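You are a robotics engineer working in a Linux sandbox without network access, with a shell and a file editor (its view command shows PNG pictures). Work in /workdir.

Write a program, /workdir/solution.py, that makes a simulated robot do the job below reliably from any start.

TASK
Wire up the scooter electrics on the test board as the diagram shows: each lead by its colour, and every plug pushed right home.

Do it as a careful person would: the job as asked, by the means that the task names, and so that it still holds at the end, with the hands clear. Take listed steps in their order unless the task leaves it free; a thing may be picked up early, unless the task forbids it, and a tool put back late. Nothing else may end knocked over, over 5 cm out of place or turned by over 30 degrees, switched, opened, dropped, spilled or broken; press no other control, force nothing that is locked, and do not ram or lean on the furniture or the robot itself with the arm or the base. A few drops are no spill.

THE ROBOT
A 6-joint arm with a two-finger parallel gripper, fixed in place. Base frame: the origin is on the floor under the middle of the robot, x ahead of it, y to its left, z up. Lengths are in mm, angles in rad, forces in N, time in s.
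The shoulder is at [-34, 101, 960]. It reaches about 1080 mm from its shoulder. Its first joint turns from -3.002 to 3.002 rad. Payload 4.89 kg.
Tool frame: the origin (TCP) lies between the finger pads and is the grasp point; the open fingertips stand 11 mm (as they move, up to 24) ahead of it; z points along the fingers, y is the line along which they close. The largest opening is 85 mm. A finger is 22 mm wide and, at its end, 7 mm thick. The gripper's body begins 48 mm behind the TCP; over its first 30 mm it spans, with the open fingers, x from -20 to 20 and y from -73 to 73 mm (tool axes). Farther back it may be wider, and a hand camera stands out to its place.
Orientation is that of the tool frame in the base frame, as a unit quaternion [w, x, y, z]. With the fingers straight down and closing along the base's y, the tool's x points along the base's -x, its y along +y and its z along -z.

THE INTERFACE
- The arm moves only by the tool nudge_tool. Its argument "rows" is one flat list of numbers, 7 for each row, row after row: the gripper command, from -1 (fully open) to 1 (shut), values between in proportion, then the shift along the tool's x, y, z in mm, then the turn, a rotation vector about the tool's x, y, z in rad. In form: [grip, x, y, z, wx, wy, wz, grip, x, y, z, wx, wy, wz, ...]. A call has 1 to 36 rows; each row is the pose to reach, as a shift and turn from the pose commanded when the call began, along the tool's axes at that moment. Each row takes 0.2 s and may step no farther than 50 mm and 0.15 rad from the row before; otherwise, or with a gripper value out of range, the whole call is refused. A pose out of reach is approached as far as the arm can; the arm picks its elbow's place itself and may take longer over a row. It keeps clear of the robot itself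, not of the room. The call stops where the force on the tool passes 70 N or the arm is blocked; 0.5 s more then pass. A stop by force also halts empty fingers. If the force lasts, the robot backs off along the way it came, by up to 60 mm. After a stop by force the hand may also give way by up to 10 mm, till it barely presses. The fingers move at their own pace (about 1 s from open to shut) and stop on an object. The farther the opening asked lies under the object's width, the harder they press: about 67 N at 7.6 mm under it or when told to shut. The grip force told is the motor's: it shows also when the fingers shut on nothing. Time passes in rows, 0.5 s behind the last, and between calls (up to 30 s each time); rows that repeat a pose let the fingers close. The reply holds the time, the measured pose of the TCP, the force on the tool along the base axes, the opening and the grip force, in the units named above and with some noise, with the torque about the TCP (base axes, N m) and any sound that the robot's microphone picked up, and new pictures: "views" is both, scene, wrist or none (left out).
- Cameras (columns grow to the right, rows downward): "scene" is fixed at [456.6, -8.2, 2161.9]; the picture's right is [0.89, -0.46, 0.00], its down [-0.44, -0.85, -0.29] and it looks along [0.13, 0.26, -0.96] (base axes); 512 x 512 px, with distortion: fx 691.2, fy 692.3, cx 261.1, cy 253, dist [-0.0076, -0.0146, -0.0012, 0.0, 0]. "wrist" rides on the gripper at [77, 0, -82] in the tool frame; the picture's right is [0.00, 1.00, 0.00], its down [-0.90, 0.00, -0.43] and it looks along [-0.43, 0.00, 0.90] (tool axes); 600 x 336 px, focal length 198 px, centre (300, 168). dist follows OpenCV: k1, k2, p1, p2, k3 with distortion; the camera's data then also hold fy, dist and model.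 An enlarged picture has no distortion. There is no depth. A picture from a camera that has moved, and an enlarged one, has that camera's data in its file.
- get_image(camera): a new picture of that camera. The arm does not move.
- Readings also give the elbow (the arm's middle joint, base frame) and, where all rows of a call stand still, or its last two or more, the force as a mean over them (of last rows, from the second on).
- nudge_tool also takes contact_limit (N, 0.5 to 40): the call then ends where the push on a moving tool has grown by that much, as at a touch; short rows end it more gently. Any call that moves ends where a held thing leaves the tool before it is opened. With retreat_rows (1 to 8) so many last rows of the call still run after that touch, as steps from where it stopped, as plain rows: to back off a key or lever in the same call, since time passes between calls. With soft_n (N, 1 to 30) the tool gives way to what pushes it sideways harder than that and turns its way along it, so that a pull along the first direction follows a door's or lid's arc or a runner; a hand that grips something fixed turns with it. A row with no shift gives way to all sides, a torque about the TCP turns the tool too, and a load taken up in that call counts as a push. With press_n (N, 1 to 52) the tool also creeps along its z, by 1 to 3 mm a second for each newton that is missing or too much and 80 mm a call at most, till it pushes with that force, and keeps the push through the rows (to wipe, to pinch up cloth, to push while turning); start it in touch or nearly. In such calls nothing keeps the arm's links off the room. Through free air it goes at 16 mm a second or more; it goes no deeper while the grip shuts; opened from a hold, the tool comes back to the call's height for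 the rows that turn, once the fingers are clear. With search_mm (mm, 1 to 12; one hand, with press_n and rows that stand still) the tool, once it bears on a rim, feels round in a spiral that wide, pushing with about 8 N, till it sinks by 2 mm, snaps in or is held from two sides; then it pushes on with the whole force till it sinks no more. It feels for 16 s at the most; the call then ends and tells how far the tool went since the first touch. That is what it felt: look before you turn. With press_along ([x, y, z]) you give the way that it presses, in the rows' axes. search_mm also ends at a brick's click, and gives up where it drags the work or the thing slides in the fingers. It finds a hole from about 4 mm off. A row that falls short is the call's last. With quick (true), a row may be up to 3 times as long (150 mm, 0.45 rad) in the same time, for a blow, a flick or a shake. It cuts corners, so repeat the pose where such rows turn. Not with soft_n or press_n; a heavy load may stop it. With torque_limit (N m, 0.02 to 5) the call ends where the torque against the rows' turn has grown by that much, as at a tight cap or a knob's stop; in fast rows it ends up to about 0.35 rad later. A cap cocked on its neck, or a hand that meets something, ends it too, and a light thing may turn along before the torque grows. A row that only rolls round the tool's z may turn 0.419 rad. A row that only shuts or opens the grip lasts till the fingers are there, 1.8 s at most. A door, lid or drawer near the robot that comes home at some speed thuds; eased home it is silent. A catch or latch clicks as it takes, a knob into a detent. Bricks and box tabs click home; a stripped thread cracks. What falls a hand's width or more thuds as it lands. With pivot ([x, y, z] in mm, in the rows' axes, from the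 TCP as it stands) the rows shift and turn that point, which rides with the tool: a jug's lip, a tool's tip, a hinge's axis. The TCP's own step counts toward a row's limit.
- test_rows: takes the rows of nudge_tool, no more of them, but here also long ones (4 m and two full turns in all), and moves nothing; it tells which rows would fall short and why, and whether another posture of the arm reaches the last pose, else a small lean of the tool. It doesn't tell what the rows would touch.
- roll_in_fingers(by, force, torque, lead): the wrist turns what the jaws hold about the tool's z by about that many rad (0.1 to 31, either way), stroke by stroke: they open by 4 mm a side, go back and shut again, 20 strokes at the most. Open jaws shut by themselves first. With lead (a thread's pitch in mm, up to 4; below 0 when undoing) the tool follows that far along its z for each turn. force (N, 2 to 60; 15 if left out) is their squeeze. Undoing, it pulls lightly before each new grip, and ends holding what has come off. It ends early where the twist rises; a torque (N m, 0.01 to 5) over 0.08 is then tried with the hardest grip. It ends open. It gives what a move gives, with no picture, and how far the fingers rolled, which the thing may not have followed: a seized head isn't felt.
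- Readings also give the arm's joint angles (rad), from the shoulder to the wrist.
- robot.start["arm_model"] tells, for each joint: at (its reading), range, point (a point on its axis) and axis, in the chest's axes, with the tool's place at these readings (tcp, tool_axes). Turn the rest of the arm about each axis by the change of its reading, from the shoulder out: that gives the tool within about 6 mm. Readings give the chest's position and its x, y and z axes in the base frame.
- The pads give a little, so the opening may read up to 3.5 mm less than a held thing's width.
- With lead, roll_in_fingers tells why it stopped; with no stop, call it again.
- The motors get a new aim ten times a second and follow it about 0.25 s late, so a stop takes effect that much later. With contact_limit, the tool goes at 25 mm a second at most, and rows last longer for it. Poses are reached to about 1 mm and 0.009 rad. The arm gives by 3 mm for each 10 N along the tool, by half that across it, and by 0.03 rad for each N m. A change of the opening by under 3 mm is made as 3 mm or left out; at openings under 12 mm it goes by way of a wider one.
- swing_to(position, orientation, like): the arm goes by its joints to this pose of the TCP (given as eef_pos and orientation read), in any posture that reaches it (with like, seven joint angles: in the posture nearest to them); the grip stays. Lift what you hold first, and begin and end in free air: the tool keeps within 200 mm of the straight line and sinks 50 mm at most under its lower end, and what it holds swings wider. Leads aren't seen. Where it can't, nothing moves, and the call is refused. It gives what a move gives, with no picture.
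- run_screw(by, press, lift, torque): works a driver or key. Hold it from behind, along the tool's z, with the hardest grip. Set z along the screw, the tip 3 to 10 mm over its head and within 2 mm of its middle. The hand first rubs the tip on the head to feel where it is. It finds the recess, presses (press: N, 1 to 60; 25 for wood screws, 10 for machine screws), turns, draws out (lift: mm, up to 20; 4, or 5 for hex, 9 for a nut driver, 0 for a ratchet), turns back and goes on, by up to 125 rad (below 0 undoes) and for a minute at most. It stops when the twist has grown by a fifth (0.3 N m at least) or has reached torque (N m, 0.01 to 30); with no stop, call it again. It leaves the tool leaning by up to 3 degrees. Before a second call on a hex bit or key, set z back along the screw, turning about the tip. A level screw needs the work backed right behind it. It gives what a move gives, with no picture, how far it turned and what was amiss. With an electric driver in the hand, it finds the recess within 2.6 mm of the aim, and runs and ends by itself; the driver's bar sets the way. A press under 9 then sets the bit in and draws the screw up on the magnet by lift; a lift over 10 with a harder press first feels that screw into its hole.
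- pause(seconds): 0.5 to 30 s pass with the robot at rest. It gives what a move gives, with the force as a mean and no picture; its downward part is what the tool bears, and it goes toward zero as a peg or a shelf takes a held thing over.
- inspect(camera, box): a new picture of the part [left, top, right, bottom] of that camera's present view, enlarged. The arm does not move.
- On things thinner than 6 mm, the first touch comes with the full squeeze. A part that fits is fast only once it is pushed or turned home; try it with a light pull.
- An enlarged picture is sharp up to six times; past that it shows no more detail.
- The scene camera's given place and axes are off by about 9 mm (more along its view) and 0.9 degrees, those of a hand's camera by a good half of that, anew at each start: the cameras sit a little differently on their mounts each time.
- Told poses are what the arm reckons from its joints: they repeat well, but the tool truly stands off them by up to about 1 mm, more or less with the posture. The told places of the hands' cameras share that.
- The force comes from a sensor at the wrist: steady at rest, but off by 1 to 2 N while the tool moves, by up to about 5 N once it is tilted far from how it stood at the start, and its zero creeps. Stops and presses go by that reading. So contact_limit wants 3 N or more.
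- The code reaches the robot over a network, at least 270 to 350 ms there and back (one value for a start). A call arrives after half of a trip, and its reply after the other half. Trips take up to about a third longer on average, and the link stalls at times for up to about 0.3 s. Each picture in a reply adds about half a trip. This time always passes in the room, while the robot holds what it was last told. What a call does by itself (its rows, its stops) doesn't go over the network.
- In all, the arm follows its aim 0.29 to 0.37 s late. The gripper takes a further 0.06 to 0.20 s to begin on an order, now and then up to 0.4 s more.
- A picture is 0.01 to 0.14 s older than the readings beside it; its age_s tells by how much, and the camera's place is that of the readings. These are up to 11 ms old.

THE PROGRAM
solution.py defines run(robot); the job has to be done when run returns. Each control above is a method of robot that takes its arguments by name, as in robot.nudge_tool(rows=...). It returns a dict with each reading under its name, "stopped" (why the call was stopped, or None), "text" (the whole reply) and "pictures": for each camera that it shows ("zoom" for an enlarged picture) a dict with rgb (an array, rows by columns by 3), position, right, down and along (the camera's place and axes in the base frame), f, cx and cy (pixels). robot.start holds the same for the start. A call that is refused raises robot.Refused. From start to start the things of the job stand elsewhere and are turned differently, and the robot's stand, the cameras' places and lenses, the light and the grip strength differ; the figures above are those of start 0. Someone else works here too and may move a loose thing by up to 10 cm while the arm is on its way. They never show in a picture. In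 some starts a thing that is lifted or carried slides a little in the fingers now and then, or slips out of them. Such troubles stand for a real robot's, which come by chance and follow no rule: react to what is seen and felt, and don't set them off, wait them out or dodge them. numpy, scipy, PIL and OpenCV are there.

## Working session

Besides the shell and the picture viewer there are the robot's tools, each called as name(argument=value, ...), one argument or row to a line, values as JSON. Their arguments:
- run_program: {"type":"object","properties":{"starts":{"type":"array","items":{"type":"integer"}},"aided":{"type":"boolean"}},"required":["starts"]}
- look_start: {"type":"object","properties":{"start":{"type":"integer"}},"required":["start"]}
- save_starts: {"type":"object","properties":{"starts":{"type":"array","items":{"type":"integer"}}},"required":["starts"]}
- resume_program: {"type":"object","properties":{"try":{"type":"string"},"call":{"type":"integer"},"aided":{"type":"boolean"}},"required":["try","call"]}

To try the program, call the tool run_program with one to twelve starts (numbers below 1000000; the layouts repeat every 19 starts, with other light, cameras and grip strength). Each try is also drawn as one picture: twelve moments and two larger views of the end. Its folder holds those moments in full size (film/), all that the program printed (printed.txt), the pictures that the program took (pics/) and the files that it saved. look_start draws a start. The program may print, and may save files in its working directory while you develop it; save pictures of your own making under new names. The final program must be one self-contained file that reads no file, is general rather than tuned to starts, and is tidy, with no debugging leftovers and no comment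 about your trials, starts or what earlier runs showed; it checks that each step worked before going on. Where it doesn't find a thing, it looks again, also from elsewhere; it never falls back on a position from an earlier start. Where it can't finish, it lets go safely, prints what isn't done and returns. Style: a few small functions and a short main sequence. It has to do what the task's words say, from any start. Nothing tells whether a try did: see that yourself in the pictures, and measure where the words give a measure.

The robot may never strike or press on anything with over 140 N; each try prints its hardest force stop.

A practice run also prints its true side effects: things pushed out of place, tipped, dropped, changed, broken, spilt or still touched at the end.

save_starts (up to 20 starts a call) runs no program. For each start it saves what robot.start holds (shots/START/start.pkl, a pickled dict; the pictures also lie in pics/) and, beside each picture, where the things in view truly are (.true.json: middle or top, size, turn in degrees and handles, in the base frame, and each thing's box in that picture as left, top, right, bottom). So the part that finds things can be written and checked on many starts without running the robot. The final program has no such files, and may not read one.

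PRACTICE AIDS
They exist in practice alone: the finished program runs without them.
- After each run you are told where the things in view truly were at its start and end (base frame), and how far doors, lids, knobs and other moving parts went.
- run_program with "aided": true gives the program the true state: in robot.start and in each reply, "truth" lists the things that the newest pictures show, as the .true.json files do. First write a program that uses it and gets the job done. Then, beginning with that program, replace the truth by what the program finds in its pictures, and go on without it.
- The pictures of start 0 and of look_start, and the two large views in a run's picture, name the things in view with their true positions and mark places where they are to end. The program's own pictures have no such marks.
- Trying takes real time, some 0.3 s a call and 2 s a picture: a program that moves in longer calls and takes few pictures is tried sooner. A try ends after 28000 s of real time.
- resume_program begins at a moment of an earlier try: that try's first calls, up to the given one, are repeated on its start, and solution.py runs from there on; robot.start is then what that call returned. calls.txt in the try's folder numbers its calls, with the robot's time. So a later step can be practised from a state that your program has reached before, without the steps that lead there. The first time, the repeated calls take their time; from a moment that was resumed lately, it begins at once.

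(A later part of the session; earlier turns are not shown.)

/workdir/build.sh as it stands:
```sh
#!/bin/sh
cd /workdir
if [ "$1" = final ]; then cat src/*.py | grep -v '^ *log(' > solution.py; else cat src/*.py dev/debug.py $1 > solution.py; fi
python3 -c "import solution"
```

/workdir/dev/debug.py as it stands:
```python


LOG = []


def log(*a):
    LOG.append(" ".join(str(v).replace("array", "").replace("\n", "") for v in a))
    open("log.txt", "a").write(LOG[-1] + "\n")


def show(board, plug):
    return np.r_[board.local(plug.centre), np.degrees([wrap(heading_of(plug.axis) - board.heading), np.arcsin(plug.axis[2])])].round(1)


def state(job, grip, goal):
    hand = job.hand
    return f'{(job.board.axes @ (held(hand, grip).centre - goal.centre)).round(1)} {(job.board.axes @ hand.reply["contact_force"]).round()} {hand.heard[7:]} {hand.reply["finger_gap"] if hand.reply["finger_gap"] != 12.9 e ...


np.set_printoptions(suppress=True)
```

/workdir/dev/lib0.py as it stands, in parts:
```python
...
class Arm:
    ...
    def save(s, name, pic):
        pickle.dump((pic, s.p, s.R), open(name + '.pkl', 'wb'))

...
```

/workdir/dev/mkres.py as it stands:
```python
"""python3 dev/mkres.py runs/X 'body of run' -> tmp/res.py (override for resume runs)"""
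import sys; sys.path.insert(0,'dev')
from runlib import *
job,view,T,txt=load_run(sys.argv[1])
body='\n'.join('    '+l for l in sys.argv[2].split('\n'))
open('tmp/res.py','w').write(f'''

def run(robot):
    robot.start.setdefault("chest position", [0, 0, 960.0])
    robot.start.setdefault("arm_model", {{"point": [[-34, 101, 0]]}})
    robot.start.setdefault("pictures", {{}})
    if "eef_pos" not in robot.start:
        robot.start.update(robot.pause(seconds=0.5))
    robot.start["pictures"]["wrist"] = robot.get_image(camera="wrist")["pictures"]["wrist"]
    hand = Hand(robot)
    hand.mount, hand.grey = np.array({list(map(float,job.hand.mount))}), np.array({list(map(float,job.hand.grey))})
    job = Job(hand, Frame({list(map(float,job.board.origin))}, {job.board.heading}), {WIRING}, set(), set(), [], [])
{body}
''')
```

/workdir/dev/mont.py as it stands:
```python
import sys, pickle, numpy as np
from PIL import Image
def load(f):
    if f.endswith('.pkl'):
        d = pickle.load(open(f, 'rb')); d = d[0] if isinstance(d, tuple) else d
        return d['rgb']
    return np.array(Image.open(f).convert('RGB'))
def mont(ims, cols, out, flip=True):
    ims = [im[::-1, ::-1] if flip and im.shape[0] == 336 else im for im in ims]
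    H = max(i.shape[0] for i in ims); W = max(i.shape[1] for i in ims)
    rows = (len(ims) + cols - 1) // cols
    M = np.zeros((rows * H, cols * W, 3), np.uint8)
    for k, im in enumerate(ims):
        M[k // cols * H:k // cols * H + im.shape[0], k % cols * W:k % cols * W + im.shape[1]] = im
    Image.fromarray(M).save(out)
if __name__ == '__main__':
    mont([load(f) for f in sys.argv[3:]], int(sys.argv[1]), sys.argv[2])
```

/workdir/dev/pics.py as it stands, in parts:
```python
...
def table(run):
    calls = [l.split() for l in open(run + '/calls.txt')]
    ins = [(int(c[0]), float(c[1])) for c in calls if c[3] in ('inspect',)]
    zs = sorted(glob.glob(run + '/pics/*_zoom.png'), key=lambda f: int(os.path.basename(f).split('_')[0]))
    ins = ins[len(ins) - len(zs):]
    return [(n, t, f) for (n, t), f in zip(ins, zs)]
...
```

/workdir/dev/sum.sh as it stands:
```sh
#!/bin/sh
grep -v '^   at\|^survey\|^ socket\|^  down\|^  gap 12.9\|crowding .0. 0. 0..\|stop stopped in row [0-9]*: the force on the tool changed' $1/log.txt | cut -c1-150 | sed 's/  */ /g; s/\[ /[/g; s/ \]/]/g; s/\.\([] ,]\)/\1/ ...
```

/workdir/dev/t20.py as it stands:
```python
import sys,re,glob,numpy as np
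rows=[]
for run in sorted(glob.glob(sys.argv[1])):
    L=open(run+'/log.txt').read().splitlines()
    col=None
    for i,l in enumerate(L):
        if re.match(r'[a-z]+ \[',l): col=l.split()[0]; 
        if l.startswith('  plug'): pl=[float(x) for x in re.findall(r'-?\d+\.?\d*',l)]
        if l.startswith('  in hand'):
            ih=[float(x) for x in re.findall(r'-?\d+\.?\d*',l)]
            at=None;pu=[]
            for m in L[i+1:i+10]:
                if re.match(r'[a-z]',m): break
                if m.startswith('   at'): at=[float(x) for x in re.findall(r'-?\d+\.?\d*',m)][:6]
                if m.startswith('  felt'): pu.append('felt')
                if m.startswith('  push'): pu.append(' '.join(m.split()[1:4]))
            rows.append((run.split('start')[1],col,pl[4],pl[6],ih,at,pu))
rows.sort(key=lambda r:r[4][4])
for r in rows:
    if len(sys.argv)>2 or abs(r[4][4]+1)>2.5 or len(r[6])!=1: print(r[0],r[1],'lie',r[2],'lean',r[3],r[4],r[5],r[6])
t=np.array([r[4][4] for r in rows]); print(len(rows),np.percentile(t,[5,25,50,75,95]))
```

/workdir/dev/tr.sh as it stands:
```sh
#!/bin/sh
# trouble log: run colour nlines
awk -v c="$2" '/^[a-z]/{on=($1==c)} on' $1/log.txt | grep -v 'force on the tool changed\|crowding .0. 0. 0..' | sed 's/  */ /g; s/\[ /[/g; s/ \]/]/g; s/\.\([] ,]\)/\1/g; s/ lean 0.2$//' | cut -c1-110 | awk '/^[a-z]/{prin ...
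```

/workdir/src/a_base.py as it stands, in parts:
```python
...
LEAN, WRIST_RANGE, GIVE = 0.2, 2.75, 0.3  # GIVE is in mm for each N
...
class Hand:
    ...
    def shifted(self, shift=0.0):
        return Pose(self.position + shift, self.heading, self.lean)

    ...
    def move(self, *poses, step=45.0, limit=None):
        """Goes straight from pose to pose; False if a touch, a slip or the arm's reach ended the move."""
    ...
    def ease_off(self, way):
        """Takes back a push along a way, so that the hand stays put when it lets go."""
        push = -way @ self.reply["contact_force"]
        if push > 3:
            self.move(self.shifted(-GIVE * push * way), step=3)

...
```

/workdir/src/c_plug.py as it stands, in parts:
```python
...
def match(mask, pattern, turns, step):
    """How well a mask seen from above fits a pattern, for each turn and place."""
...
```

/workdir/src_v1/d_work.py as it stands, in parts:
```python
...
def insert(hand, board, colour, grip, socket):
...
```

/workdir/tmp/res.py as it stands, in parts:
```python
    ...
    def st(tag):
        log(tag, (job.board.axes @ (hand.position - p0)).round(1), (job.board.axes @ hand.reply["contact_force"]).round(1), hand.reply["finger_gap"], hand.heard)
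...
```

View /workdir/tmp/m.png

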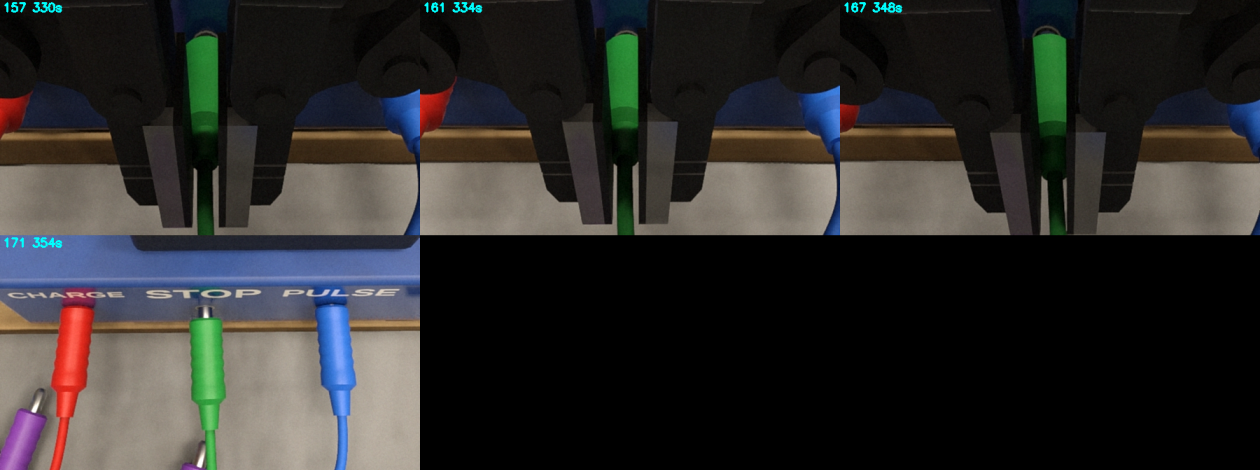

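```bash
cd /workdir; python3 dev/mkres.py runs/015_start28 'socket, colour = 7, "green"
goal = home(job.board, socket)
def st(tag):
    log(tag, (job.board.axes @ (hand.position - p0)).round(1), (job.board.axes @ hand.reply["contact_force"]).round(1), (job.board.axes @ hand.reply["torque"]).round(2), hand.reply["finger_gap"], hand.heard)
plug = plug_at(job, colour, socket)
neck = Plug(plug.centre - (PLUG_FACE + FINGER_HALF_WIDTH) * goal.axis - 8 * UP, goal.axis)
pose = grip_pose(neck, LEAN + 0.1); p0 = pose.position
come_down(hand, pose, AJAR)
hand.grip(SHUT)
st("fork")
mouth = goal.centre + PLUG_FACE * goal.axis
grip = Plug((mouth - hand.position) @ hand.axes, direction(job.board.heading, 0.08) @ hand.axes)
hand.move(holding(grip, mouth, job.board.heading), step=1)
st("level")
hand.heard = ""
for k in range(14):
    hand.move(hand.shifted(3 * goal.axis), step=0.5, limit=4)
    st("push")
    if "snap" in hand.heard: break
hand.ease_off(goal.axis)
let_go(job)
plug_at(job, colour, socket)'; ./build.sh tmp/res.py
```

```text
(no output)
```

resume_program(
  try="015_start28",
  call=150,
)

```text
start 28: the program ran to its end; ended at 362 s after 25 calls; force stops 0; side effects: none; picture: runs/019_start28/film.png
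truly, at the start (base frame, mm): yellow lead middle [359.0, 606.0, 743.0]; yellow plug middle [399.0, 696.0, 746.0], turned -45.0 degrees; yellow plug middle [450.0, 645.0, 746.0], turned -45.0 degrees; red lead middle [510.0, 311.0, 741.0]; red plug middle [510.0, 410.0, 746.0], turned -22.0 degrees; red plug middle [577.0, 384.0, 747.0], turned -22.0 degrees; white lead middle [593.0, 367.0, 743.0]; white plug middle [604.0, 465.0, 746.0], turned -28.0 degrees; white plug middle [668.0, 431.0, 746.0], turned -28.0 degrees; purple lead middle [671.0, 306.0, 743.0]; purple plug middle [734.0, 382.0, 746.0], turned -61.0 degrees; purple plug middle [769.0, 319.0, 746.0], turned -61.0 degrees; blue lead middle [762.0, 169.0, 743.0]; blue plug middle [804.0, 255.0, 746.0], turned -44.0 degrees; blue plug middle [856.0, 204.0, 746.0], turned -44.0 degrees; green lead middle [741.0, 76.0, 741.0]
truly, at the end (base frame, mm): yellow lead middle [555.0, 501.0, 767.0]; yellow plug middle [539.0, 624.0, 782.0], turned -45.0 degrees; yellow plug middle [677.0, 486.0, 782.0], turned -45.0 degrees; red lead middle [655.0, 400.0, 762.0]; red plug middle [641.0, 521.0, 781.0], turned -46.0 degrees; red plug middle [776.0, 388.0, 781.0], turned -46.0 degrees; white lead middle [610.0, 370.0, 743.0]; white plug middle [607.0, 471.0, 747.0], turned -21.0 degrees; white plug middle [674.0, 442.0, 747.0], turned -17.0 degrees; purple lead middle [671.0, 306.0, 743.0]; purple plug middle [734.0, 382.0, 746.0], turned -61.0 degrees; purple plug middle [769.0, 319.0, 747.0], turned -61.0 degrees; blue lead middle [724.0, 331.0, 764.0]; blue plug middle [712.0, 451.0, 781.0], turned -44.0 degrees; blue plug middle [847.0, 316.0, 781.0], turned -44.0 degrees; green lead middle [756.0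, 221.0, 754.0]
```

```bash
cd /workdir; r=$(ls -d runs/* | tail -1); grep -v stop $r/log.txt | cut -c1-110
```

```text
 socket 7 [-0.2 -4.7 -0.1] [0.2 3.4] 0.74
  down [ 0.2 -0.2 -0.3]
fork [ 0.1 -0.  -0.3] [-0.5  0.9 -0.4] [-0.06  0.04  0.  ] 7.6 
level [0.2 1.  3.7] [0.7 0.7 1.2] [ 0.01  0.04 -0.01] 7.6 
push [0.1 1.1 3.7] [ 0.6  0.6 -0.1] [-0.08  0.03 -0.02] 7.6 
push [0.1 1.1 3.7] [ 0.5  0.1 -0.5] [-0.06  0.02 -0.02] 7.6 
push [0.3 1.  3.5] [ 0.1  0.1 -1.2] [-0.04 -0.05 -0.01] 7.6 
push [0.1 1.  3.7] [ 0.  0. -1.] [-0.04 -0.06 -0.01] 7.6 
push [0.1 1.  3.7] [ 0.1  0.  -0.7] [-0.05 -0.04 -0.01] 7.6 
push [0.2 1.  3.5] [-0.5  0.2 -1. ] [-0.07 -0.11 -0.03] 7.6 
push [0.1 1.  3.7] [-0.4 -0.1 -0.8] [-0.04 -0.09 -0.05] 7.6 
push [0.1 1.  3.7] [-0.2 -0.1 -1.3] [-0.03 -0.04 -0.02] 7.6 
push [0.1 1.  3.5] [ 0.3 -0.3 -1.4] [-0.01  0.01 -0.03] 7.6 
push [-0.   1.   3.7] [-0.1 -0.2 -1.1] [-0.02 -0.05 -0.04] 7.6 
push [-0.   1.   3.7] [-0.2 -0.2 -1.1] [-0.01 -0.06 -0.02] 7.6 
push [0.1 1.  3.5] [-0.2 -0.4 -0.7] [-0.01 -0.06 -0.03] 7.6 
push [0.1 0.9 3.4] [-0.2  0.1 -0.9] [-0.09 -0.06 -0.03] 7.6 
push [-0.   1.   3.7] [-0.1 -0.  -0.4] [-0.02 -0.08 -0.03] 7.6 
 socket 7 [ 0.1 -4.3 -0.1] [1.2 2.7] 0.94
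```

```bash
cd /workdir; python3 - <<'E'
s=open('tmp/res.py').read()
a=s.index('    for k in range(14):'); b=s.index('    hand.ease_off(goal.axis)')
s=s[:a]+'''    for force in (16, 20, 24, 28, 32, 36, 40):
        hand.move(hand.shifted((6 + GIVE * force) * goal.axis), step=1, limit=force)
        st(f"push {force}")
        if "snap" in hand.heard: break
'''+s[b:]
open('tmp/res.py','w').write(s)
E
./build.sh tmp/res.py
```

```text
(no output)
```

resume_program(
  try="015_start28",
  call=150,
)

```text
start 28: the program ran to its end; ended at 359 s after 19 calls; force stops 0; side effects: none; picture: runs/020_start28/film.png
truly, at the start (base frame, mm): yellow lead middle [359.0, 606.0, 743.0]; yellow plug middle [399.0, 696.0, 746.0], turned -45.0 degrees; yellow plug middle [450.0, 645.0, 746.0], turned -45.0 degrees; red lead middle [510.0, 311.0, 741.0]; red plug middle [510.0, 410.0, 746.0], turned -22.0 degrees; red plug middle [577.0, 384.0, 747.0], turned -22.0 degrees; white lead middle [593.0, 367.0, 743.0]; white plug middle [604.0, 465.0, 746.0], turned -28.0 degrees; white plug middle [668.0, 431.0, 746.0], turned -28.0 degrees; purple lead middle [671.0, 306.0, 743.0]; purple plug middle [734.0, 382.0, 746.0], turned -61.0 degrees; purple plug middle [769.0, 319.0, 746.0], turned -61.0 degrees; blue lead middle [762.0, 169.0, 743.0]; blue plug middle [804.0, 255.0, 746.0], turned -44.0 degrees; blue plug middle [856.0, 204.0, 746.0], turned -44.0 degrees; green lead middle [741.0, 76.0, 741.0]
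truly, at the end (base frame, mm): yellow lead middle [555.0, 501.0, 767.0]; yellow plug middle [539.0, 624.0, 782.0], turned -45.0 degrees; yellow plug middle [677.0, 486.0, 782.0], turned -45.0 degrees; red lead middle [655.0, 400.0, 762.0]; red plug middle [641.0, 521.0, 781.0], turned -46.0 degrees; red plug middle [776.0, 388.0, 781.0], turned -46.0 degrees; white lead middle [610.0, 370.0, 743.0]; white plug middle [607.0, 471.0, 747.0], turned -21.0 degrees; white plug middle [674.0, 442.0, 747.0], turned -17.0 degrees; purple lead middle [671.0, 306.0, 743.0]; purple plug middle [734.0, 382.0, 746.0], turned -61.0 degrees; purple plug middle [769.0, 319.0, 747.0], turned -61.0 degrees; blue lead middle [724.0, 331.0, 764.0]; blue plug middle [712.0, 451.0, 781.0], turned -44.0 degrees; blue plug middle [847.0, 316.0, 781.0], turned -44.0 degrees; green lead middle [757.0, 221.0, 752.0]
```

```bash
cd /workdir; r=$(ls -d runs/* | tail -1); grep -v stop $r/log.txt | cut -c1-110
```

```text
 socket 7 [-0.2 -4.5 -0.1] [0.5 3.3] 0.79
  down [0.7 0.2 0. ]
fork [0.1 0.6 0. ] [-1.6  1.1 -0.8] [-0.08 -0.07  0.  ] 7.6 
level [0.2 1.7 3.5] [0.5 1.1 0.3] [-0.    0.04  0.01] 7.6 
push 16 [0.2 1.8 3.7] [ 0.4 -0.1 -0.4] [-0.06  0.02 -0.01] 7.6 
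push 20 [0.3 2.  3.1] [ 0.7 -0.1 -0.7] [-0.16  0.06  0.  ] 7.6 
push 24 [0.4 2.1 2.9] [ 0.1  0.  -1.3] [-0.17 -0.03 -0.02] 7.6 
push 28 [0.6 2.3 3. ] [ 0.2 -3.6 -1.9] [-0.21 -0.06 -0.03] 7.6 
push 32 [0.5 2.5 2.7] [ 1.1 -3.5 -1.7] [-0.23 -0.   -0.05] 7.6 
push 36 [0.7 2.4 2.9] [ 0.6 -4.3  0.3] [-0.06 -0.07 -0.04] 7.6 
push 40 [1.5 3.5 1.8] [ 0.6 -3.8 -0.1] [-0.07 -0.03 -0.02] 7.6 
 socket 7 [ 0.5 -4.4 -0.1] [2.5 3.8] 0.71
```

```bash
cd /workdir; for s in 28 5; do echo == $s; grep -v "stop stopped\|crowding\|down \|FAILED the fingers shut\|^ socket\|spot\| plug " runs/015_start$s/log.txt | awk '/^[a-z]/{h=$0; next} {if(h!=""){printf "\n%s", h; h=""}; printf " |%s", $0}' | sed 's/  */ /g' | grep "^green\|^blue" | cut -c1-230; done; echo; echo == 11; dev/tr.sh runs/015_start11 green 10 400;  dev/tr.sh runs/015_start11 purple 20 400
```

```text
== 28
blue [5, 8] [([544., -85., 0.]), ([616., -85., 0.])] t 113.5 | in hand [0.9 0.9 0.1] [ 0.3 -7.4] 0.79 | at [ 0.3 -5.3 -1.8] [-0. -2. -2.] 12.7 | push 28 -1.2 snap 
blue [8] [([ 531., -114., -60.])] t 156.1 | in hand [1.6 0.5 0.1] [-0.4 -5.2] 0.71 | at [ 0. -6.4 -1.7] [ 0. -8. -1.] 12.7 | push 28 -0.5 snap 
green [7, 10] [([ 626., -158., -20.]), ([ 692., -184., -20.])] t 275.5 | in hand [0.8 1. 0.2] [-0.1 -9. ] 0.71 | at [ 0.4 -6.6 -1.9] [ 1. -8. -3.] 12.7 | push 28 4.3 | push 40 3.0 | push 52 -0.4 
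green [7, 10] [([ 678., -168., -90.])] t 1251.5 | tow [ 511. -179. 2.] lag 150 turn -0.23
green [7, 10] [([ 536., -118., -40.]), ([ 597., -182., -40.])] t 1297.5 | in hand [0.1 1.1 0.2] [ 0. -8.7] 0.83 | at [-0.1 -5.6 -1.2] [ 1. -5. -2.] 12.7 | push 28 -1.7 snap 
green [7] [([ 537., -108., 40.])] t 1335.4 | in hand [1.1 1.3 0.2] [ 0.3 -8.7] 0.75 | at [ 0.6 -7.1 -1.9] [ 1. -9. -2.] 12.7 | push 28 4.0 | push 40 1.6 | push 52 -1.4 
== 5
blue [5, 8] [([ 500., -115., -30.]), ([ 562., -152., -30.])] t 125.9 | in hand [ 1. -1.1 0.3] [-0.3 -6.6] 0.79 | at [-0.2 -6.2 -0.6] [ 2. -6. 1.] 12.8 | push 28 -0.3 snap 
blue [8] [([ 538., -151., -80.])] t 167.9 | in hand [ 0.4 -0.4 0.1] [-0.6 -8.8] 0.79 | at [-0.3 -6.2 -2.2] [-1. -6. -4.] 12.8 | push 28 3.7 | push 40 0.5 | push 52 -1.8 
green [7, 10] [([ 670., -120., -30.]), ([ 733., -154., -30.])] t 768.1 | in hand [1.2 0. 0.2] [-0.4 -6.3] 0.79 | at [-0.1 -6.8 -0.3] [-1. -6. 1.] 12.8 | push 28 -1.0 snap 
green [10] [([ 686., -152., -80.])] t 811.1 | in hand [ 1.3 -0.8 -0. ] [ 0. -9.3] 0.75 | at [ 0.9 -8.3 0.7] [-1. -9. -0.] 12.8 | push 28 6.9 | push 40 5.9 | push 52 -2.4 
green [10] [([642., -19., -30.])] t 860.1 | FAILED the fingers cannot get at the plug
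green [10] [([642., -19., -30.])] t 866.5 | tow [618. -61. 2.] lag 48 turn -0.23
green [10] [([ 660., -102., -50.])] t 897.1 | in hand [ 1. -1.1 -0. ] [-0.2 -7.3] 0.79 | at [-0. -5.8 -1.1] [-1. -5. -1.] 12.8 | push 28 -0.9 snap 

== 11

green [7, 10] [([663, -78, 20]), ([730, -52, 20])] t 284.3 | plug [662.4 -77.5 6.8 18.6 -2.8] 1.0 | down [-0.3 -0.1 -0.3] | in hand [0.2 0 -0] [0.1 -1.3] 0.62 | at [-0.3 -7.7 -0.1] [0 -0 1] 12.8 | push 28 4.9  | push 40 0.1 snap  |
green [10] [([676, -82, -60])] t 327.0 | plug [673.3 -82.4 6.3 -56.3 -2.9] 0.93 | down [-0.2 -0.2 -0.2] | in hand [0.5 0.9 0.4] [-0.5 -8.5] 0.75 | at [-0.1 -6.5 -1.9] [-0 -5 -1] 12.8 | push 28 3.6  | push 40 0.2  | push 52 -1.7 snap  |


purple [9, 11] [([474, -55, 10]), ([408, -84, 10])] t 372.0 | spot [717.5 -100 6.5 0 0] 0.16 | tow [476 -203 2] lag 167 turn -0.52 | down [0.3 -0.1 0.6] |
purple [9, 11] [([680, -172, -170]), ([660, -19, 0]), ([668, -127, 180]), ([704, -50, -160]), ([661, -73, 180] | FAILED the plug is not where it was seen |
purple [9, 11] [([688, -164, 180]), ([690, -118, -170]), ([685, -72, -160]), ([694, -38, -40]), ([676, -25, 16 | FAILED the cord is nowhere free to take |
purple [9, 11] [([748, -18, 10]), ([708, -194, 170]), ([750, -120, 170]), ([757, -74, -170]), ([662, -50, -150 | FAILED the plug is not where it was seen |
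purple [9, 11] [([684, -163, 180]), ([674, -19, 0]), ([700, -31, -160]), ([685, -116, -170]), ([680, -72, 0])] | FAILED the plug is not where it was seen |
purple [9, 11] [([682, -163, 180]), ([674, -19, 0]), ([682, -118, -170]), ([700, -34, -170]), ([679, -72, 0])] | FAILED the cord is nowhere free to take |
purple [9, 11] [([702, -172, 170]), ([733, -115, 170]), ([670, -37, -110]), ([738, -62, 0])] t 466.8 | FAILED the plug is not where it was seen |
purple [9, 11] [([684, -163, 180]), ([700, -32, -160]), ([676, -19, 0]), ([685, -116, -170]), ([680, -72, 0])] | FAILED the plug is not where it was seen |
purple [9, 11] [([709, -118, 180]), ([692, -163, 170]), ([678, -32, -170]), ([708, -72, 0]), ([691, -40, -110] | FAILED the cord is out of the hand's reach |
purple [9, 11] [([685, -174, 180]), ([688, -127, -170]), ([691, -52, -20]), ([685, -36, -110])] t 499.1 | FAILED the plug is not where it was seen |
purple [9, 11] [([684, -163, 180]), ([685, -116, -170]), ([698, -32, -160]), ([676, -19, 0]), ([680, -72, 0]), | FAILED the fingers cannot get at the plug |
purple [9, 11] [([694, -178, 180]), ([710, -126, 180]), ([678, -38, -170]), ([710, -76, 0]), ([694, -38, -90]) | FAILED the cord is out of the hand's reach |
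purple [9, 11] [([691, -188, 180]), ([704, -134, 180]), ([706, -88, 0]), ([673, -38, 60]), ([685, -28, -80])]  | FAILED the plug is not where it was seen |
purple [9, 11] [([685, -163, 180]), ([688, -118, -170]), ([684, -73, 0]), ([700, -34, -160]), ([676, -20, 0]), | FAILED the fingers cannot get at the plug |
purple [9, 11] [([62, -84, -80]), ([-44, -120, 70])] t 786.5 | plug [63 -85.6 7.2 -81.3 -7.4] 1.0 | down [0.1 0 -0.2] | in hand [-0.1 1.7 0.6] [0.2 -0] 0.83 | at [-0.2 -6.6 -0.7] [-2 -8 -1] 12.8 | push 28 2.1  | push 40 -1.0 snap  |
purple [9] [([586, -162, 90])] t 851.2 | plug [586.6 -160 6.4 86.1 -2.7] 1.0 | down [-0.2 0.1 0.1] | in hand [0.6 1.1 0.1] [0.4 -1.1] 0.62 | at [0.4 -7.6 -0.3] [1 -10 0] 12.8 | push 28 -0.5 snap  | socket 0 [0.2 0.1 -0] [0.5 -0.2] 0.91 | socket 1 [0.3 0.1 -0.1] [0.6 0.3] 1.0 | socket 2 [0.3 0 -0.1] [0 0.8] 0.85 | socket 3 [0.4 -0 -0.1] [0.6 0.1] 1.0 | socket 4 [0 0.3 -0.1] [-0.5 -0.3] 1.0 | socket
```

```bash
cd /workdir; python3 dev/t20.py 'runs/01[45]_*' all | python3 -c "
import sys,re,collections
D=collections.defaultdict(list)
for l in sys.stdin:
    m=re.match(r'(\d+) (\w+) lie.*?(\[.*?\]) (\[.*?\]) (\[.*\])',l)
    if not m: continue
    ih,at,pu=eval(m[3]),eval(m[4]),eval(m[5])
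    if abs(ih[4]+1)>4 or not pu: continue
    D[int(m[1])].append((28-at[4], 'snap' in pu[0]))
for k,v in sorted(D.items()): print(k,'ok from',min([f for f,s in v if s],default=None),'fail at',sorted(f for f,s in v if not s), len(v))
"; python3 dev/pics.py runs/015_start11 3 tmp/m.png t374-420;  S=0.6 python3 dev/pics.py runs/015_start11 3 tmp/m.png t374-420; awk '$2>378 && $2<410' runs/015_start11/calls.txt
```

```text
3 ok from 34.0 fail at [] 12
4 ok from 32.0 fail at [] 21
5 ok from 32.0 fail at [] 12
7 ok from 33.0 fail at [] 12
8 ok from 34.0 fail at [] 11
10 ok from 35.0 fail at [] 10
11 ok from 33.0 fail at [28.0, 36.0, 38.0] 21
12 ok from 33.0 fail at [] 11
14 ok from 33.0 fail at [28.0] 11
15 ok from 34.0 fail at [28.0] 8
16 ok from 34.0 fail at [] 12
17 ok from 31.0 fail at [39.0] 24
18 ok from 34.0 fail at [30.0] 11
20 ok from 32.0 fail at [28.0] 12
21 ok from 34.0 fail at [] 10
23 ok from 34.0 fail at [29.0] 12
25 ok from 33.0 fail at [] 12
28 ok from 34.0 fail at [29.0] 5
32 ok from 33.0 fail at [] 11
38 ok from 29.0 fail at [] 11
4
4
179 381.4 s nudge_tool
180 384.8 s nudge_tool
181 386.7 s nudge_tool
182 396.8 s nudge_tool
183 399.9 s nudge_tool
184 404.8 s nudge_tool
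185 406.7 s nudge_tool
186 408.6 s nudge_tool
```

View /workdir/tmp/m.png

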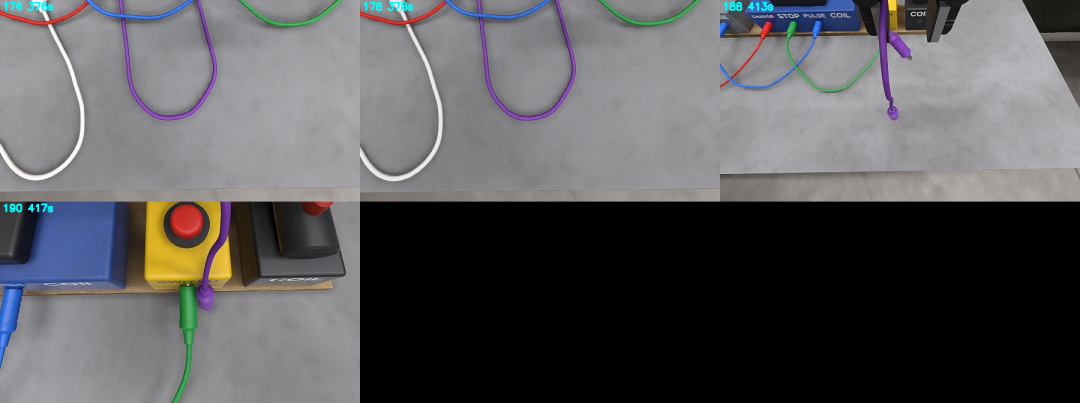

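```bash
cd /workdir; ls runs/015_start11/film | head -20; python3 - <<'E'
import sys; sys.path.insert(0,'dev')
import pics, numpy as np, cv2
from PIL import Image
from mont import load
T=[r for r in pics.table('runs/015_start11') if 405<r[1]<790]
print([(n,round(t)) for n,t,f in T])
E
grep -n -B1 -A3 "tow \[ 476" runs/015_start11/log.txt | cut -c1-150
```

```text
00_0s.png
01_26s.png
02_74s.png
03_103s.png
04_145s.png
05_210s.png
06_273s.png
07_385s.png
08_480s.png
09_597s.png
10_828s.png
11_918s.png
[(188, 413), (190, 417), (192, 421), (194, 424), (196, 426), (199, 434), (202, 442), (205, 450), (208, 458), (210, 462), (212, 464), (214, 467), (217, 476), (220, 483), (222, 487), (224, 491), (226, 495), (228, 497), (230, 499), (233, 507), (236, 515), (238, 518), (240, 522), (242, 525), (244, 527), (247, 535), (250, 543), (252, 546), (254, 552), (256, 555), (258, 559), (260, 561), (270, 597), (272, 600), (274, 604), (276, 606), (278, 610), (280, 611), (285, 620), (287, 623), (289, 626), (294, 641), (302, 656), (304, 660), (306, 662), (311, 671), (313, 675), (315, 677), (320, 686), (322, 690), (324, 692), (334, 718), (336, 721), (338, 723), (343, 736), (351, 751), (353, 753), (355, 756), (357, 758), (359, 760), (361, 762), (363, 765), (365, 768), (367, 770), (369, 772), (371, 776), (373, 779), (375, 781), (377, 784), (379, 787)]
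76-  spot [ 717.5 -100.     6.5    0.     0. ] 0.16
77:  tow [ 476. -203.    2.] lag 167 turn -0.52
78-    stop stopped in row 10: the force on the tool changed by as much as was asked; the commanded pose now lies on the row's line, as far along as t
79-  down [ 0.3 -0.1  0.6]
80-purple [9, 11] [([ 680., -172., -170.]), ([660., -19.,   0.]), ([ 668., -127.,  180.]), ([ 704.,  -50., -160.]), ([661., -73., 180.]), ([685., -31.
```

```bash
cd /workdir; S=0.7 python3 dev/pics.py runs/015_start11 3 tmp/m.png 188 196 210 256 278 304 338 351 359; python3 - <<'E'
from PIL import Image
a=[Image.open(f'/workdir/runs/015_start11/film/{n}.png') for n in ('08_480s','09_597s')]
print(a[0].size)
m=Image.open('/workdir/tmp/m.png')
w=630; h=int(a[0].size[1]*w/a[0].size[0])
M=Image.new('RGB',(1260,m.size[1]+h)); M.paste(m,(0,0))
for k,i in enumerate(a): M.paste(i.resize((w,h)),(k*w,m.size[1]))
M.save('/workdir/tmp/m.png')
E
```

```text
9
(640, 400)
```

View /workdir/tmp/m.png

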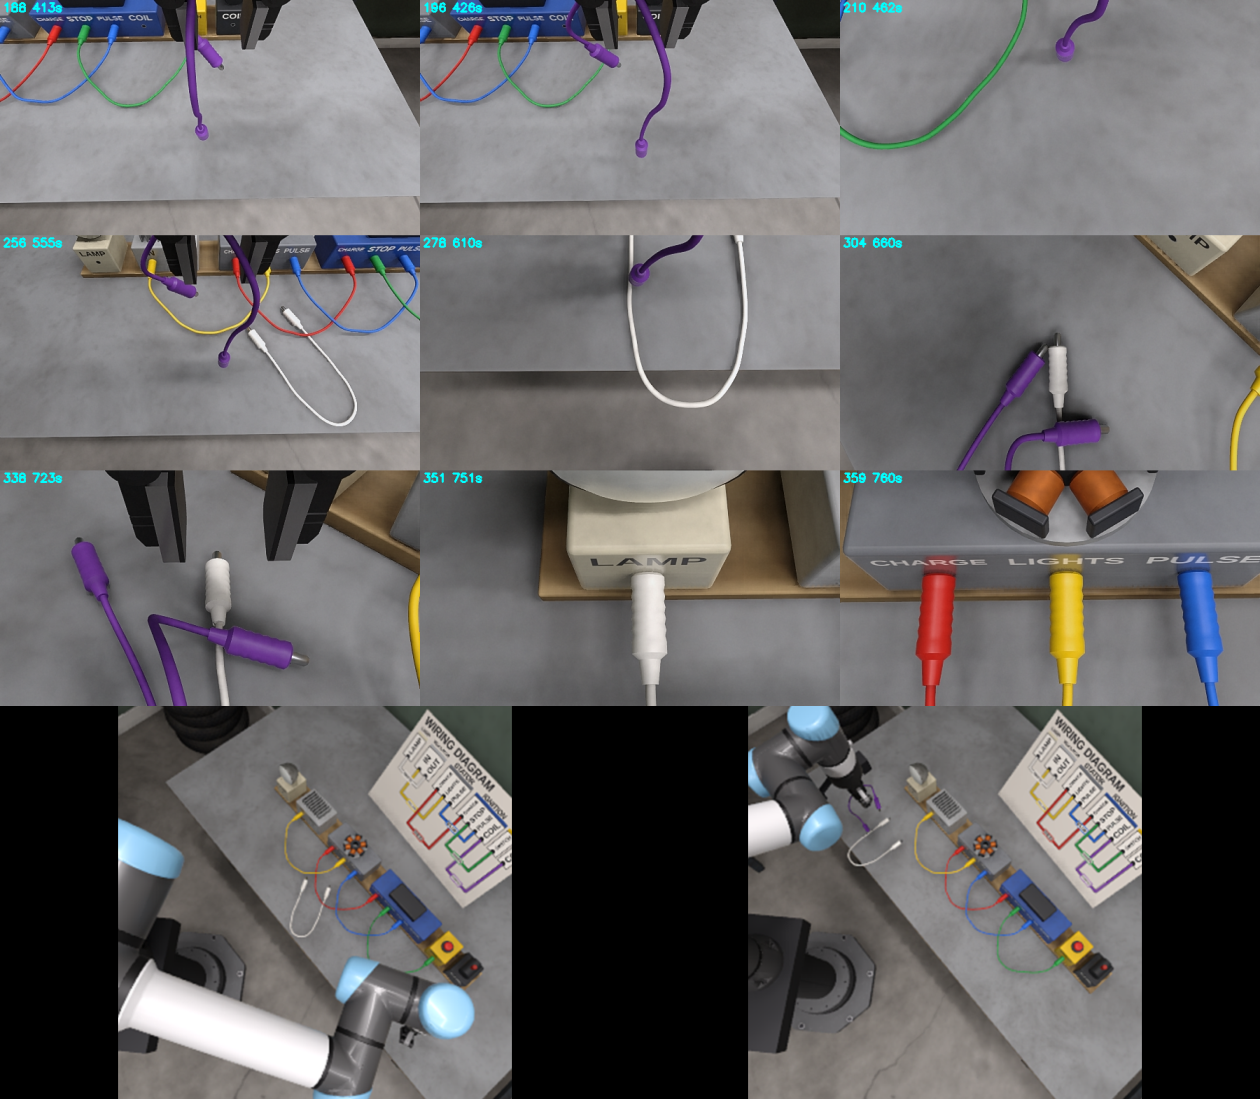

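```bash
cd /workdir; python3 dev/mkres.py runs/015_start11 'def shot(tag):
    log(tag, job.board.local(hand.position).round(), round(wrap(hand.heading - job.board.heading), 2), round(hand.lean, 2), hand.reply["finger_gap"])
    robot.inspect(camera="wrist", box=[100, 0, 500, 224])
    robot.get_image(camera="scene")
hand.gap = SHUT
shot("end of arc")
hand.grip(AJAR)
shot("open")
back = -hand.axes[:, 2]
hand.move(hand.shifted(15 * back), hand.shifted(40 * back), hand.shifted(85 * back), step=25)
shot("back")
overview(job, 700)
shot("over")'; ./build.sh tmp/res.py
```

```text
(no output)
```

resume_program(
  try="015_start11",
  call=184,
)

```text
start 11: the program ran to its end; ended at 417 s after 13 calls; force stops 0; side effects: wi purple lead is still touched; picture: runs/021_start11/film.png
truly, at the start (base frame, mm): yellow lead middle [279.0, 485.0, 743.0]; yellow plug middle [330.0, 569.0, 746.0], turned -53.0 degrees; yellow plug middle [374.0, 512.0, 746.0], turned -53.0 degrees; red lead middle [411.0, 242.0, 743.0]; red plug middle [395.0, 340.0, 746.0], turned -12.0 degrees; red plug middle [465.0, 324.0, 746.0], turned -12.0 degrees; white lead middle [518.0, 181.0, 743.0]; white plug middle [506.0, 279.0, 746.0], turned -14.0 degrees; white plug middle [576.0, 261.0, 746.0], turned -14.0 degrees; purple lead middle [626.0, 129.0, 743.0]; purple plug middle [648.0, 225.0, 746.0], turned -34.0 degrees; purple plug middle [707.0, 185.0, 746.0], turned -34.0 degrees; blue lead middle [710.0, 29.0, 743.0]; blue plug middle [740.0, 123.0, 746.0], turned -39.0 degrees; blue plug middle [796.0, 77.0, 746.0], turned -39.0 degrees; green lead middle [817.0, -62.0, 743.0]
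truly, at the end (base frame, mm): yellow lead middle [484.0, 359.0, 766.0]; yellow plug middle [469.0, 483.0, 782.0], turned -45.0 degrees; yellow plug middle [606.0, 345.0, 782.0], turned -45.0 degrees; red lead middle [584.0, 258.0, 765.0]; red plug middle [571.0, 380.0, 782.0], turned -45.0 degrees; red plug middle [705.0, 246.0, 782.0], turned -45.0 degrees; white lead middle [518.0, 181.0, 743.0]; white plug middle [506.0, 279.0, 747.0], turned -14.0 degrees; white plug middle [576.0, 261.0, 746.0], turned -14.0 degrees; purple lead middle [772.0, -47.0, 943.0]; purple plug middle [759.0, -62.0, 827.0], turned 51.0 degrees; purple plug middle [803.0, -26.0, 894.0], turned 35.0 degrees; blue lead middle [654.0, 188.0, 766.0]; blue plug middle [642.0, 309.0, 782.0], turned -44.0 degrees; blue plug middle [776.0, 175.0, 782.0], turned -45.0 degrees; green lead middle [748.0, 91.0, 764.0]
```

```bash
cd /workdir; r=$(ls -d runs/* | tail -1); grep -v stop $r/log.txt | cut -c1-110; S=0.7 python3 dev/pics.py $r 3 tmp/m.png t400-500; ls $r/pics
```

```text
end of arc [ 718. -267.   29.] -1.57 -0.0 2.4
open [ 718. -267.   29.] -1.57 -0.0 25.3
back [ 718. -267.  113.] -1.57 -0.0 25.3
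over [ 701. -173.  243.] -0.01 0.1 25.3
5
220_wrist.json
220_wrist.png
222_zoom.json
222_zoom.png
223_scene.json
223_scene.png
225_zoom.json
225_zoom.png
226_scene.json
226_scene.png
228_zoom.json
228_zoom.png
229_scene.json
229_scene.png
231_zoom.json
231_zoom.png
232_zoom.json
232_zoom.png
233_scene.json
233_scene.png
```

View /workdir/tmp/m.png

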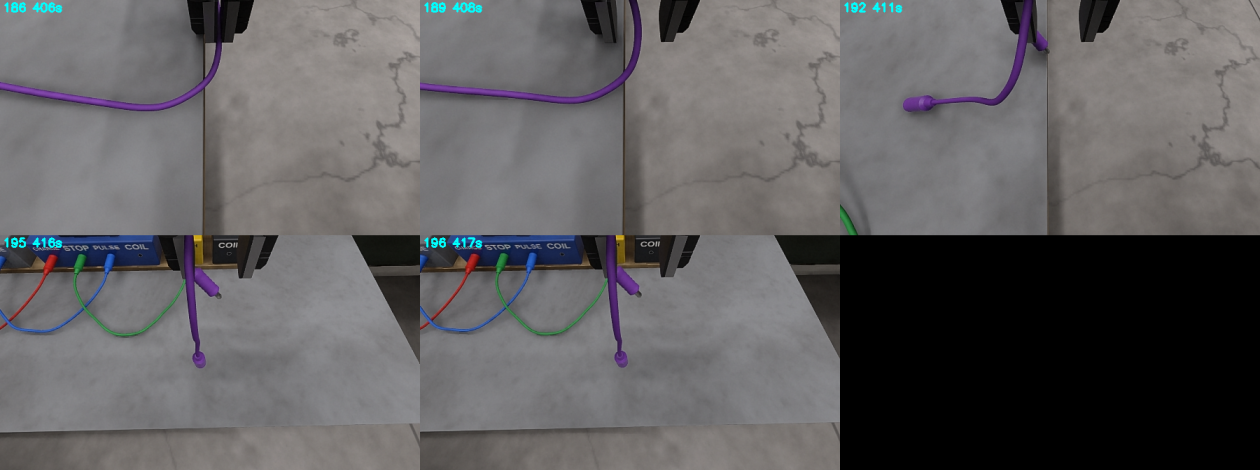

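```bash
cd /workdir; python3 dev/mkres.py runs/015_start11 'def shot(tag):
    log(tag, job.board.local(hand.position).round(), round(wrap(hand.heading - job.board.heading), 2), round(hand.lean, 2), hand.reply["finger_gap"])
    robot.inspect(camera="wrist", box=[100, 40, 500, 264])
hand.gap = SHUT
shot("end of arc")
hand.grip(OPEN)
shot("open")
back = -hand.axes[:, 2]
hand.move(hand.shifted(15 * back), hand.shifted(40 * back), hand.shifted(85 * back), step=25)
shot("back")
hand.gap = AJAR
overview(job, 700)'; ./build.sh tmp/res.py
```

```text
(no output)
```

resume_program(
  try="015_start11",
  call=184,
)

```text
start 11: the program ran to its end; ended at 416 s after 8 calls; force stops 0; side effects: none; picture: runs/022_start11/film.png
truly, at the start (base frame, mm): yellow lead middle [279.0, 485.0, 743.0]; yellow plug middle [330.0, 569.0, 746.0], turned -53.0 degrees; yellow plug middle [374.0, 512.0, 746.0], turned -53.0 degrees; red lead middle [411.0, 242.0, 743.0]; red plug middle [395.0, 340.0, 746.0], turned -12.0 degrees; red plug middle [465.0, 324.0, 746.0], turned -12.0 degrees; white lead middle [518.0, 181.0, 743.0]; white plug middle [506.0, 279.0, 746.0], turned -14.0 degrees; white plug middle [576.0, 261.0, 746.0], turned -14.0 degrees; purple lead middle [626.0, 129.0, 743.0]; purple plug middle [648.0, 225.0, 746.0], turned -34.0 degrees; purple plug middle [707.0, 185.0, 746.0], turned -34.0 degrees; blue lead middle [710.0, 29.0, 743.0]; blue plug middle [740.0, 123.0, 746.0], turned -39.0 degrees; blue plug middle [796.0, 77.0, 746.0], turned -39.0 degrees; green lead middle [817.0, -62.0, 743.0]
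truly, at the end (base frame, mm): yellow lead middle [484.0, 359.0, 766.0]; yellow plug middle [469.0, 483.0, 782.0], turned -45.0 degrees; yellow plug middle [606.0, 345.0, 782.0], turned -45.0 degrees; red lead middle [584.0, 258.0, 765.0]; red plug middle [571.0, 380.0, 782.0], turned -45.0 degrees; red plug middle [705.0, 246.0, 782.0], turned -45.0 degrees; white lead middle [518.0, 181.0, 743.0]; white plug middle [506.0, 279.0, 747.0], turned -14.0 degrees; white plug middle [576.0, 261.0, 746.0], turned -14.0 degrees; purple lead middle [763.0, -93.0, 762.0]; purple plug middle [814.0, -10.0, 747.0], turned -54.0 degrees; purple plug middle [789.0, -137.0, 747.0], turned -47.0 degrees; blue lead middle [654.0, 188.0, 766.0]; blue plug middle [642.0, 309.0, 782.0], turned -44.0 degrees; blue plug middle [776.0, 175.0, 782.0], turned -45.0 degrees; green lead middle [748.0, 91.0, 764.0]
```

```bash
cd /workdir; r=$(ls -d runs/* | tail -1); grep -v stop $r/log.txt | cut -c1-110; S=0.7 python3 dev/pics.py $r 2 tmp/m.png t400-500
```

```text
end of arc [ 718. -267.   29.] -1.57 -0.0 2.4
open [ 718. -267.   29.] -1.57 -0.0 84.8
back [ 718. -267.  113.] -1.57 -0.0 84.8
4
```

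View /workdir/tmp/m.png

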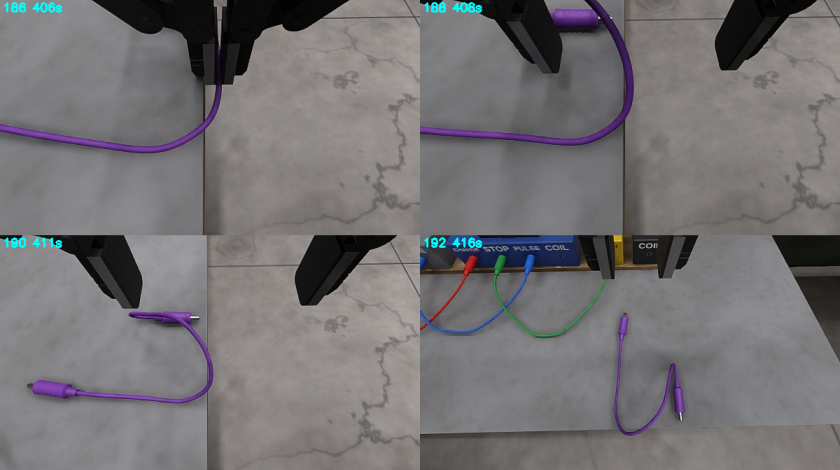

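```bash
cd /workdir; for r in runs/015_start*; do echo "$r $(grep -c FAILED $r/log.txt) $(tail -1 $r/calls.txt | cut -d' ' -f2) tows $(grep -c '  tow' $r/log.txt): $(grep FAILED $r/log.txt | sort | uniq -c | sed 's/  */ /g; s/FAILED //' | tr '\n' ';' | cut -c1-220)"; done; grep -h "stop " runs/015_*/log.txt | cut -c1-75 | sed 's/row [0-9]*/row N/' | sort | uniq -c
```

```text
runs/015_start11 17 917.8 tows 4:  2 the cord is nowhere free to take; 2 the cord is out of the hand's reach; 2 the fingers cannot get at the plug; 3 the fingers met something on their way down; 1 the plug has moved; 7 the plug is not where it was seen;
runs/015_start17 0 649.1 tows 2: 
runs/015_start18 0 626.0 tows 2: 
runs/015_start20 0 628.5 tows 2: 
runs/015_start21 0 634.2 tows 2: 
runs/015_start23 0 640.9 tows 2: 
runs/015_start25 0 591.5 tows 2: 
runs/015_start28 50 2282.9 tows 3:  50 the fingers shut to 0.0 mm;
runs/015_start32 2 693.0 tows 4:  2 the plug is not where it was seen;
runs/015_start38 0 686.4 tows 3: 
runs/015_start4 0 608.5 tows 2: 
runs/015_start5 44 2243.9 tows 3:  1 the fingers cannot get at the plug; 42 the fingers shut to 0.0 mm; 1 the plug did not stay in;
    120     stop stopped in row N: the force on the tool changed by as much as was
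     17     stop stopped in row N: the force on the tool changed by as much as was 
```

```bash
cd /workdir; grep -n -B6 -A3 "FAILED" runs/015_start32/log.txt | cut -c1-140; grep -n -B4 -A3 "  tow" runs/015_start38/log.txt | cut -c1-120 | grep -v "stop\|down"
```

```text
101-  down [ 0.6 -0.3  0.3]
102-  in hand [ 0.6 -0.7 -0. ] [0.1 5.1] 0.67
103-   at [-0.5 -6.4  0.2] [ -1. -10.   4.]  12.7
104-    stop stopped in row 11: the force on the tool changed by as much as was asked; the commanded pose now lies on the row's line, as far
105-  push 28 0.5 snap 
106-white [0] [([   7., -102.,   40.])] t 586.8
107:  FAILED the plug is not where it was seen
108-white [0] [([   7., -102.,   40.])] t 592.9
109:  FAILED the plug is not where it was seen
110-white [0] [([   7., -102.,   40.])] t 598.9
111-  spot [  -0.  -120.     6.5   43.     0. ] 0.1
112-  tow [  43. -140.    2.] lag 53 turn 0.01
35-  push 28 -1.0 snap 
36-yellow [1, 4] [([  84., -164.,   60.]), ([287., -62., -10.])] t 213.4
37-  spot [ 112.5 -100.     6.5    0.     0. ] 0.2
38:  tow [ 239. -225.    2.] lag 150 turn -0.7
41-yellow [1, 4] [([ 178., -120.,  -10.]), ([  84., -104.,  -10.])] t 253.4
--
69-   at [-0.1 -6.7 -1.1] [ 1. -5.  0.]  12.8
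70-  push 28 -0.7 snap 
71-purple [9, 11] [([464., -86., -10.]), ([396., -86., -10.])] t 415.0
72-  spot [ 717.5 -120.     6.5    0.     0. ] 0.15
73:  tow [ 426. -239.    2.] lag 150 turn -0.17
75-purple [9, 11] [([ 768., -134.,    0.]), ([ 685., -126.,  -10.])] t 457.8
76-  crowding [0. 0. 0.]
--
87-   at [ 0.1 -7.8 -0.5] [ 0. -9.  2.]  12.8
88-  push 28 -0.6 snap 
89-white [0, 2] [([245., -73., -20.]), ([308., -82., -20.])] t 539.7
90-  spot [  40.  -120.     6.5    0.     0. ] 0.09
91:  tow [ 225. -222.    2.] lag 154 turn 0.35
93-white [0, 2] [([  -8., -134.,    0.]), ([  80., -126.,   10.])] t 580.6
94-  crowding [0. 0. 0.]
```

```bash
cd /workdir; S=1 python3 dev/pics.py runs/015_start32 2 tmp/m.png t586-591; sed -n 112,125p runs/015_start32/log.txt | cut -c1-120
```

```text
2
  tow [  43. -140.    2.] lag 53 turn 0.01
    stop stopped in row 10: the force on the tool changed by as much as was asked; the commanded pose now lies on the ro
  down [0.  0.3 0.4]
white [0] [([  -2., -124.,   50.])] t 628.8
  crowding [0. 0. 0.]
  plug [  -1.  -126.7    6.5   54.5   -1.7] 0.94 lean 0.2
  down [0.1 0.  0.1]
  in hand [0.5 0.8 0.2] [ 0.4 -1.3] 0.79
   at [ 0.1 -6.9  0.2] [-2. -9.  2.]  12.7
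    stop stopped in row 11: the force on the tool changed by as much as was asked; the commanded pose now lies on the ro
  push 28 -0.1 snap 
 socket 0 [ 0.3  0.2 -0.1] [1.  2.1] 0.94
 socket 1 [ 0.1  0.5 -0.1] [0.2 1.2] 1.0
 socket 2 [-0.1  0.2 -0.1] [-0.   1.9] 1.0
```

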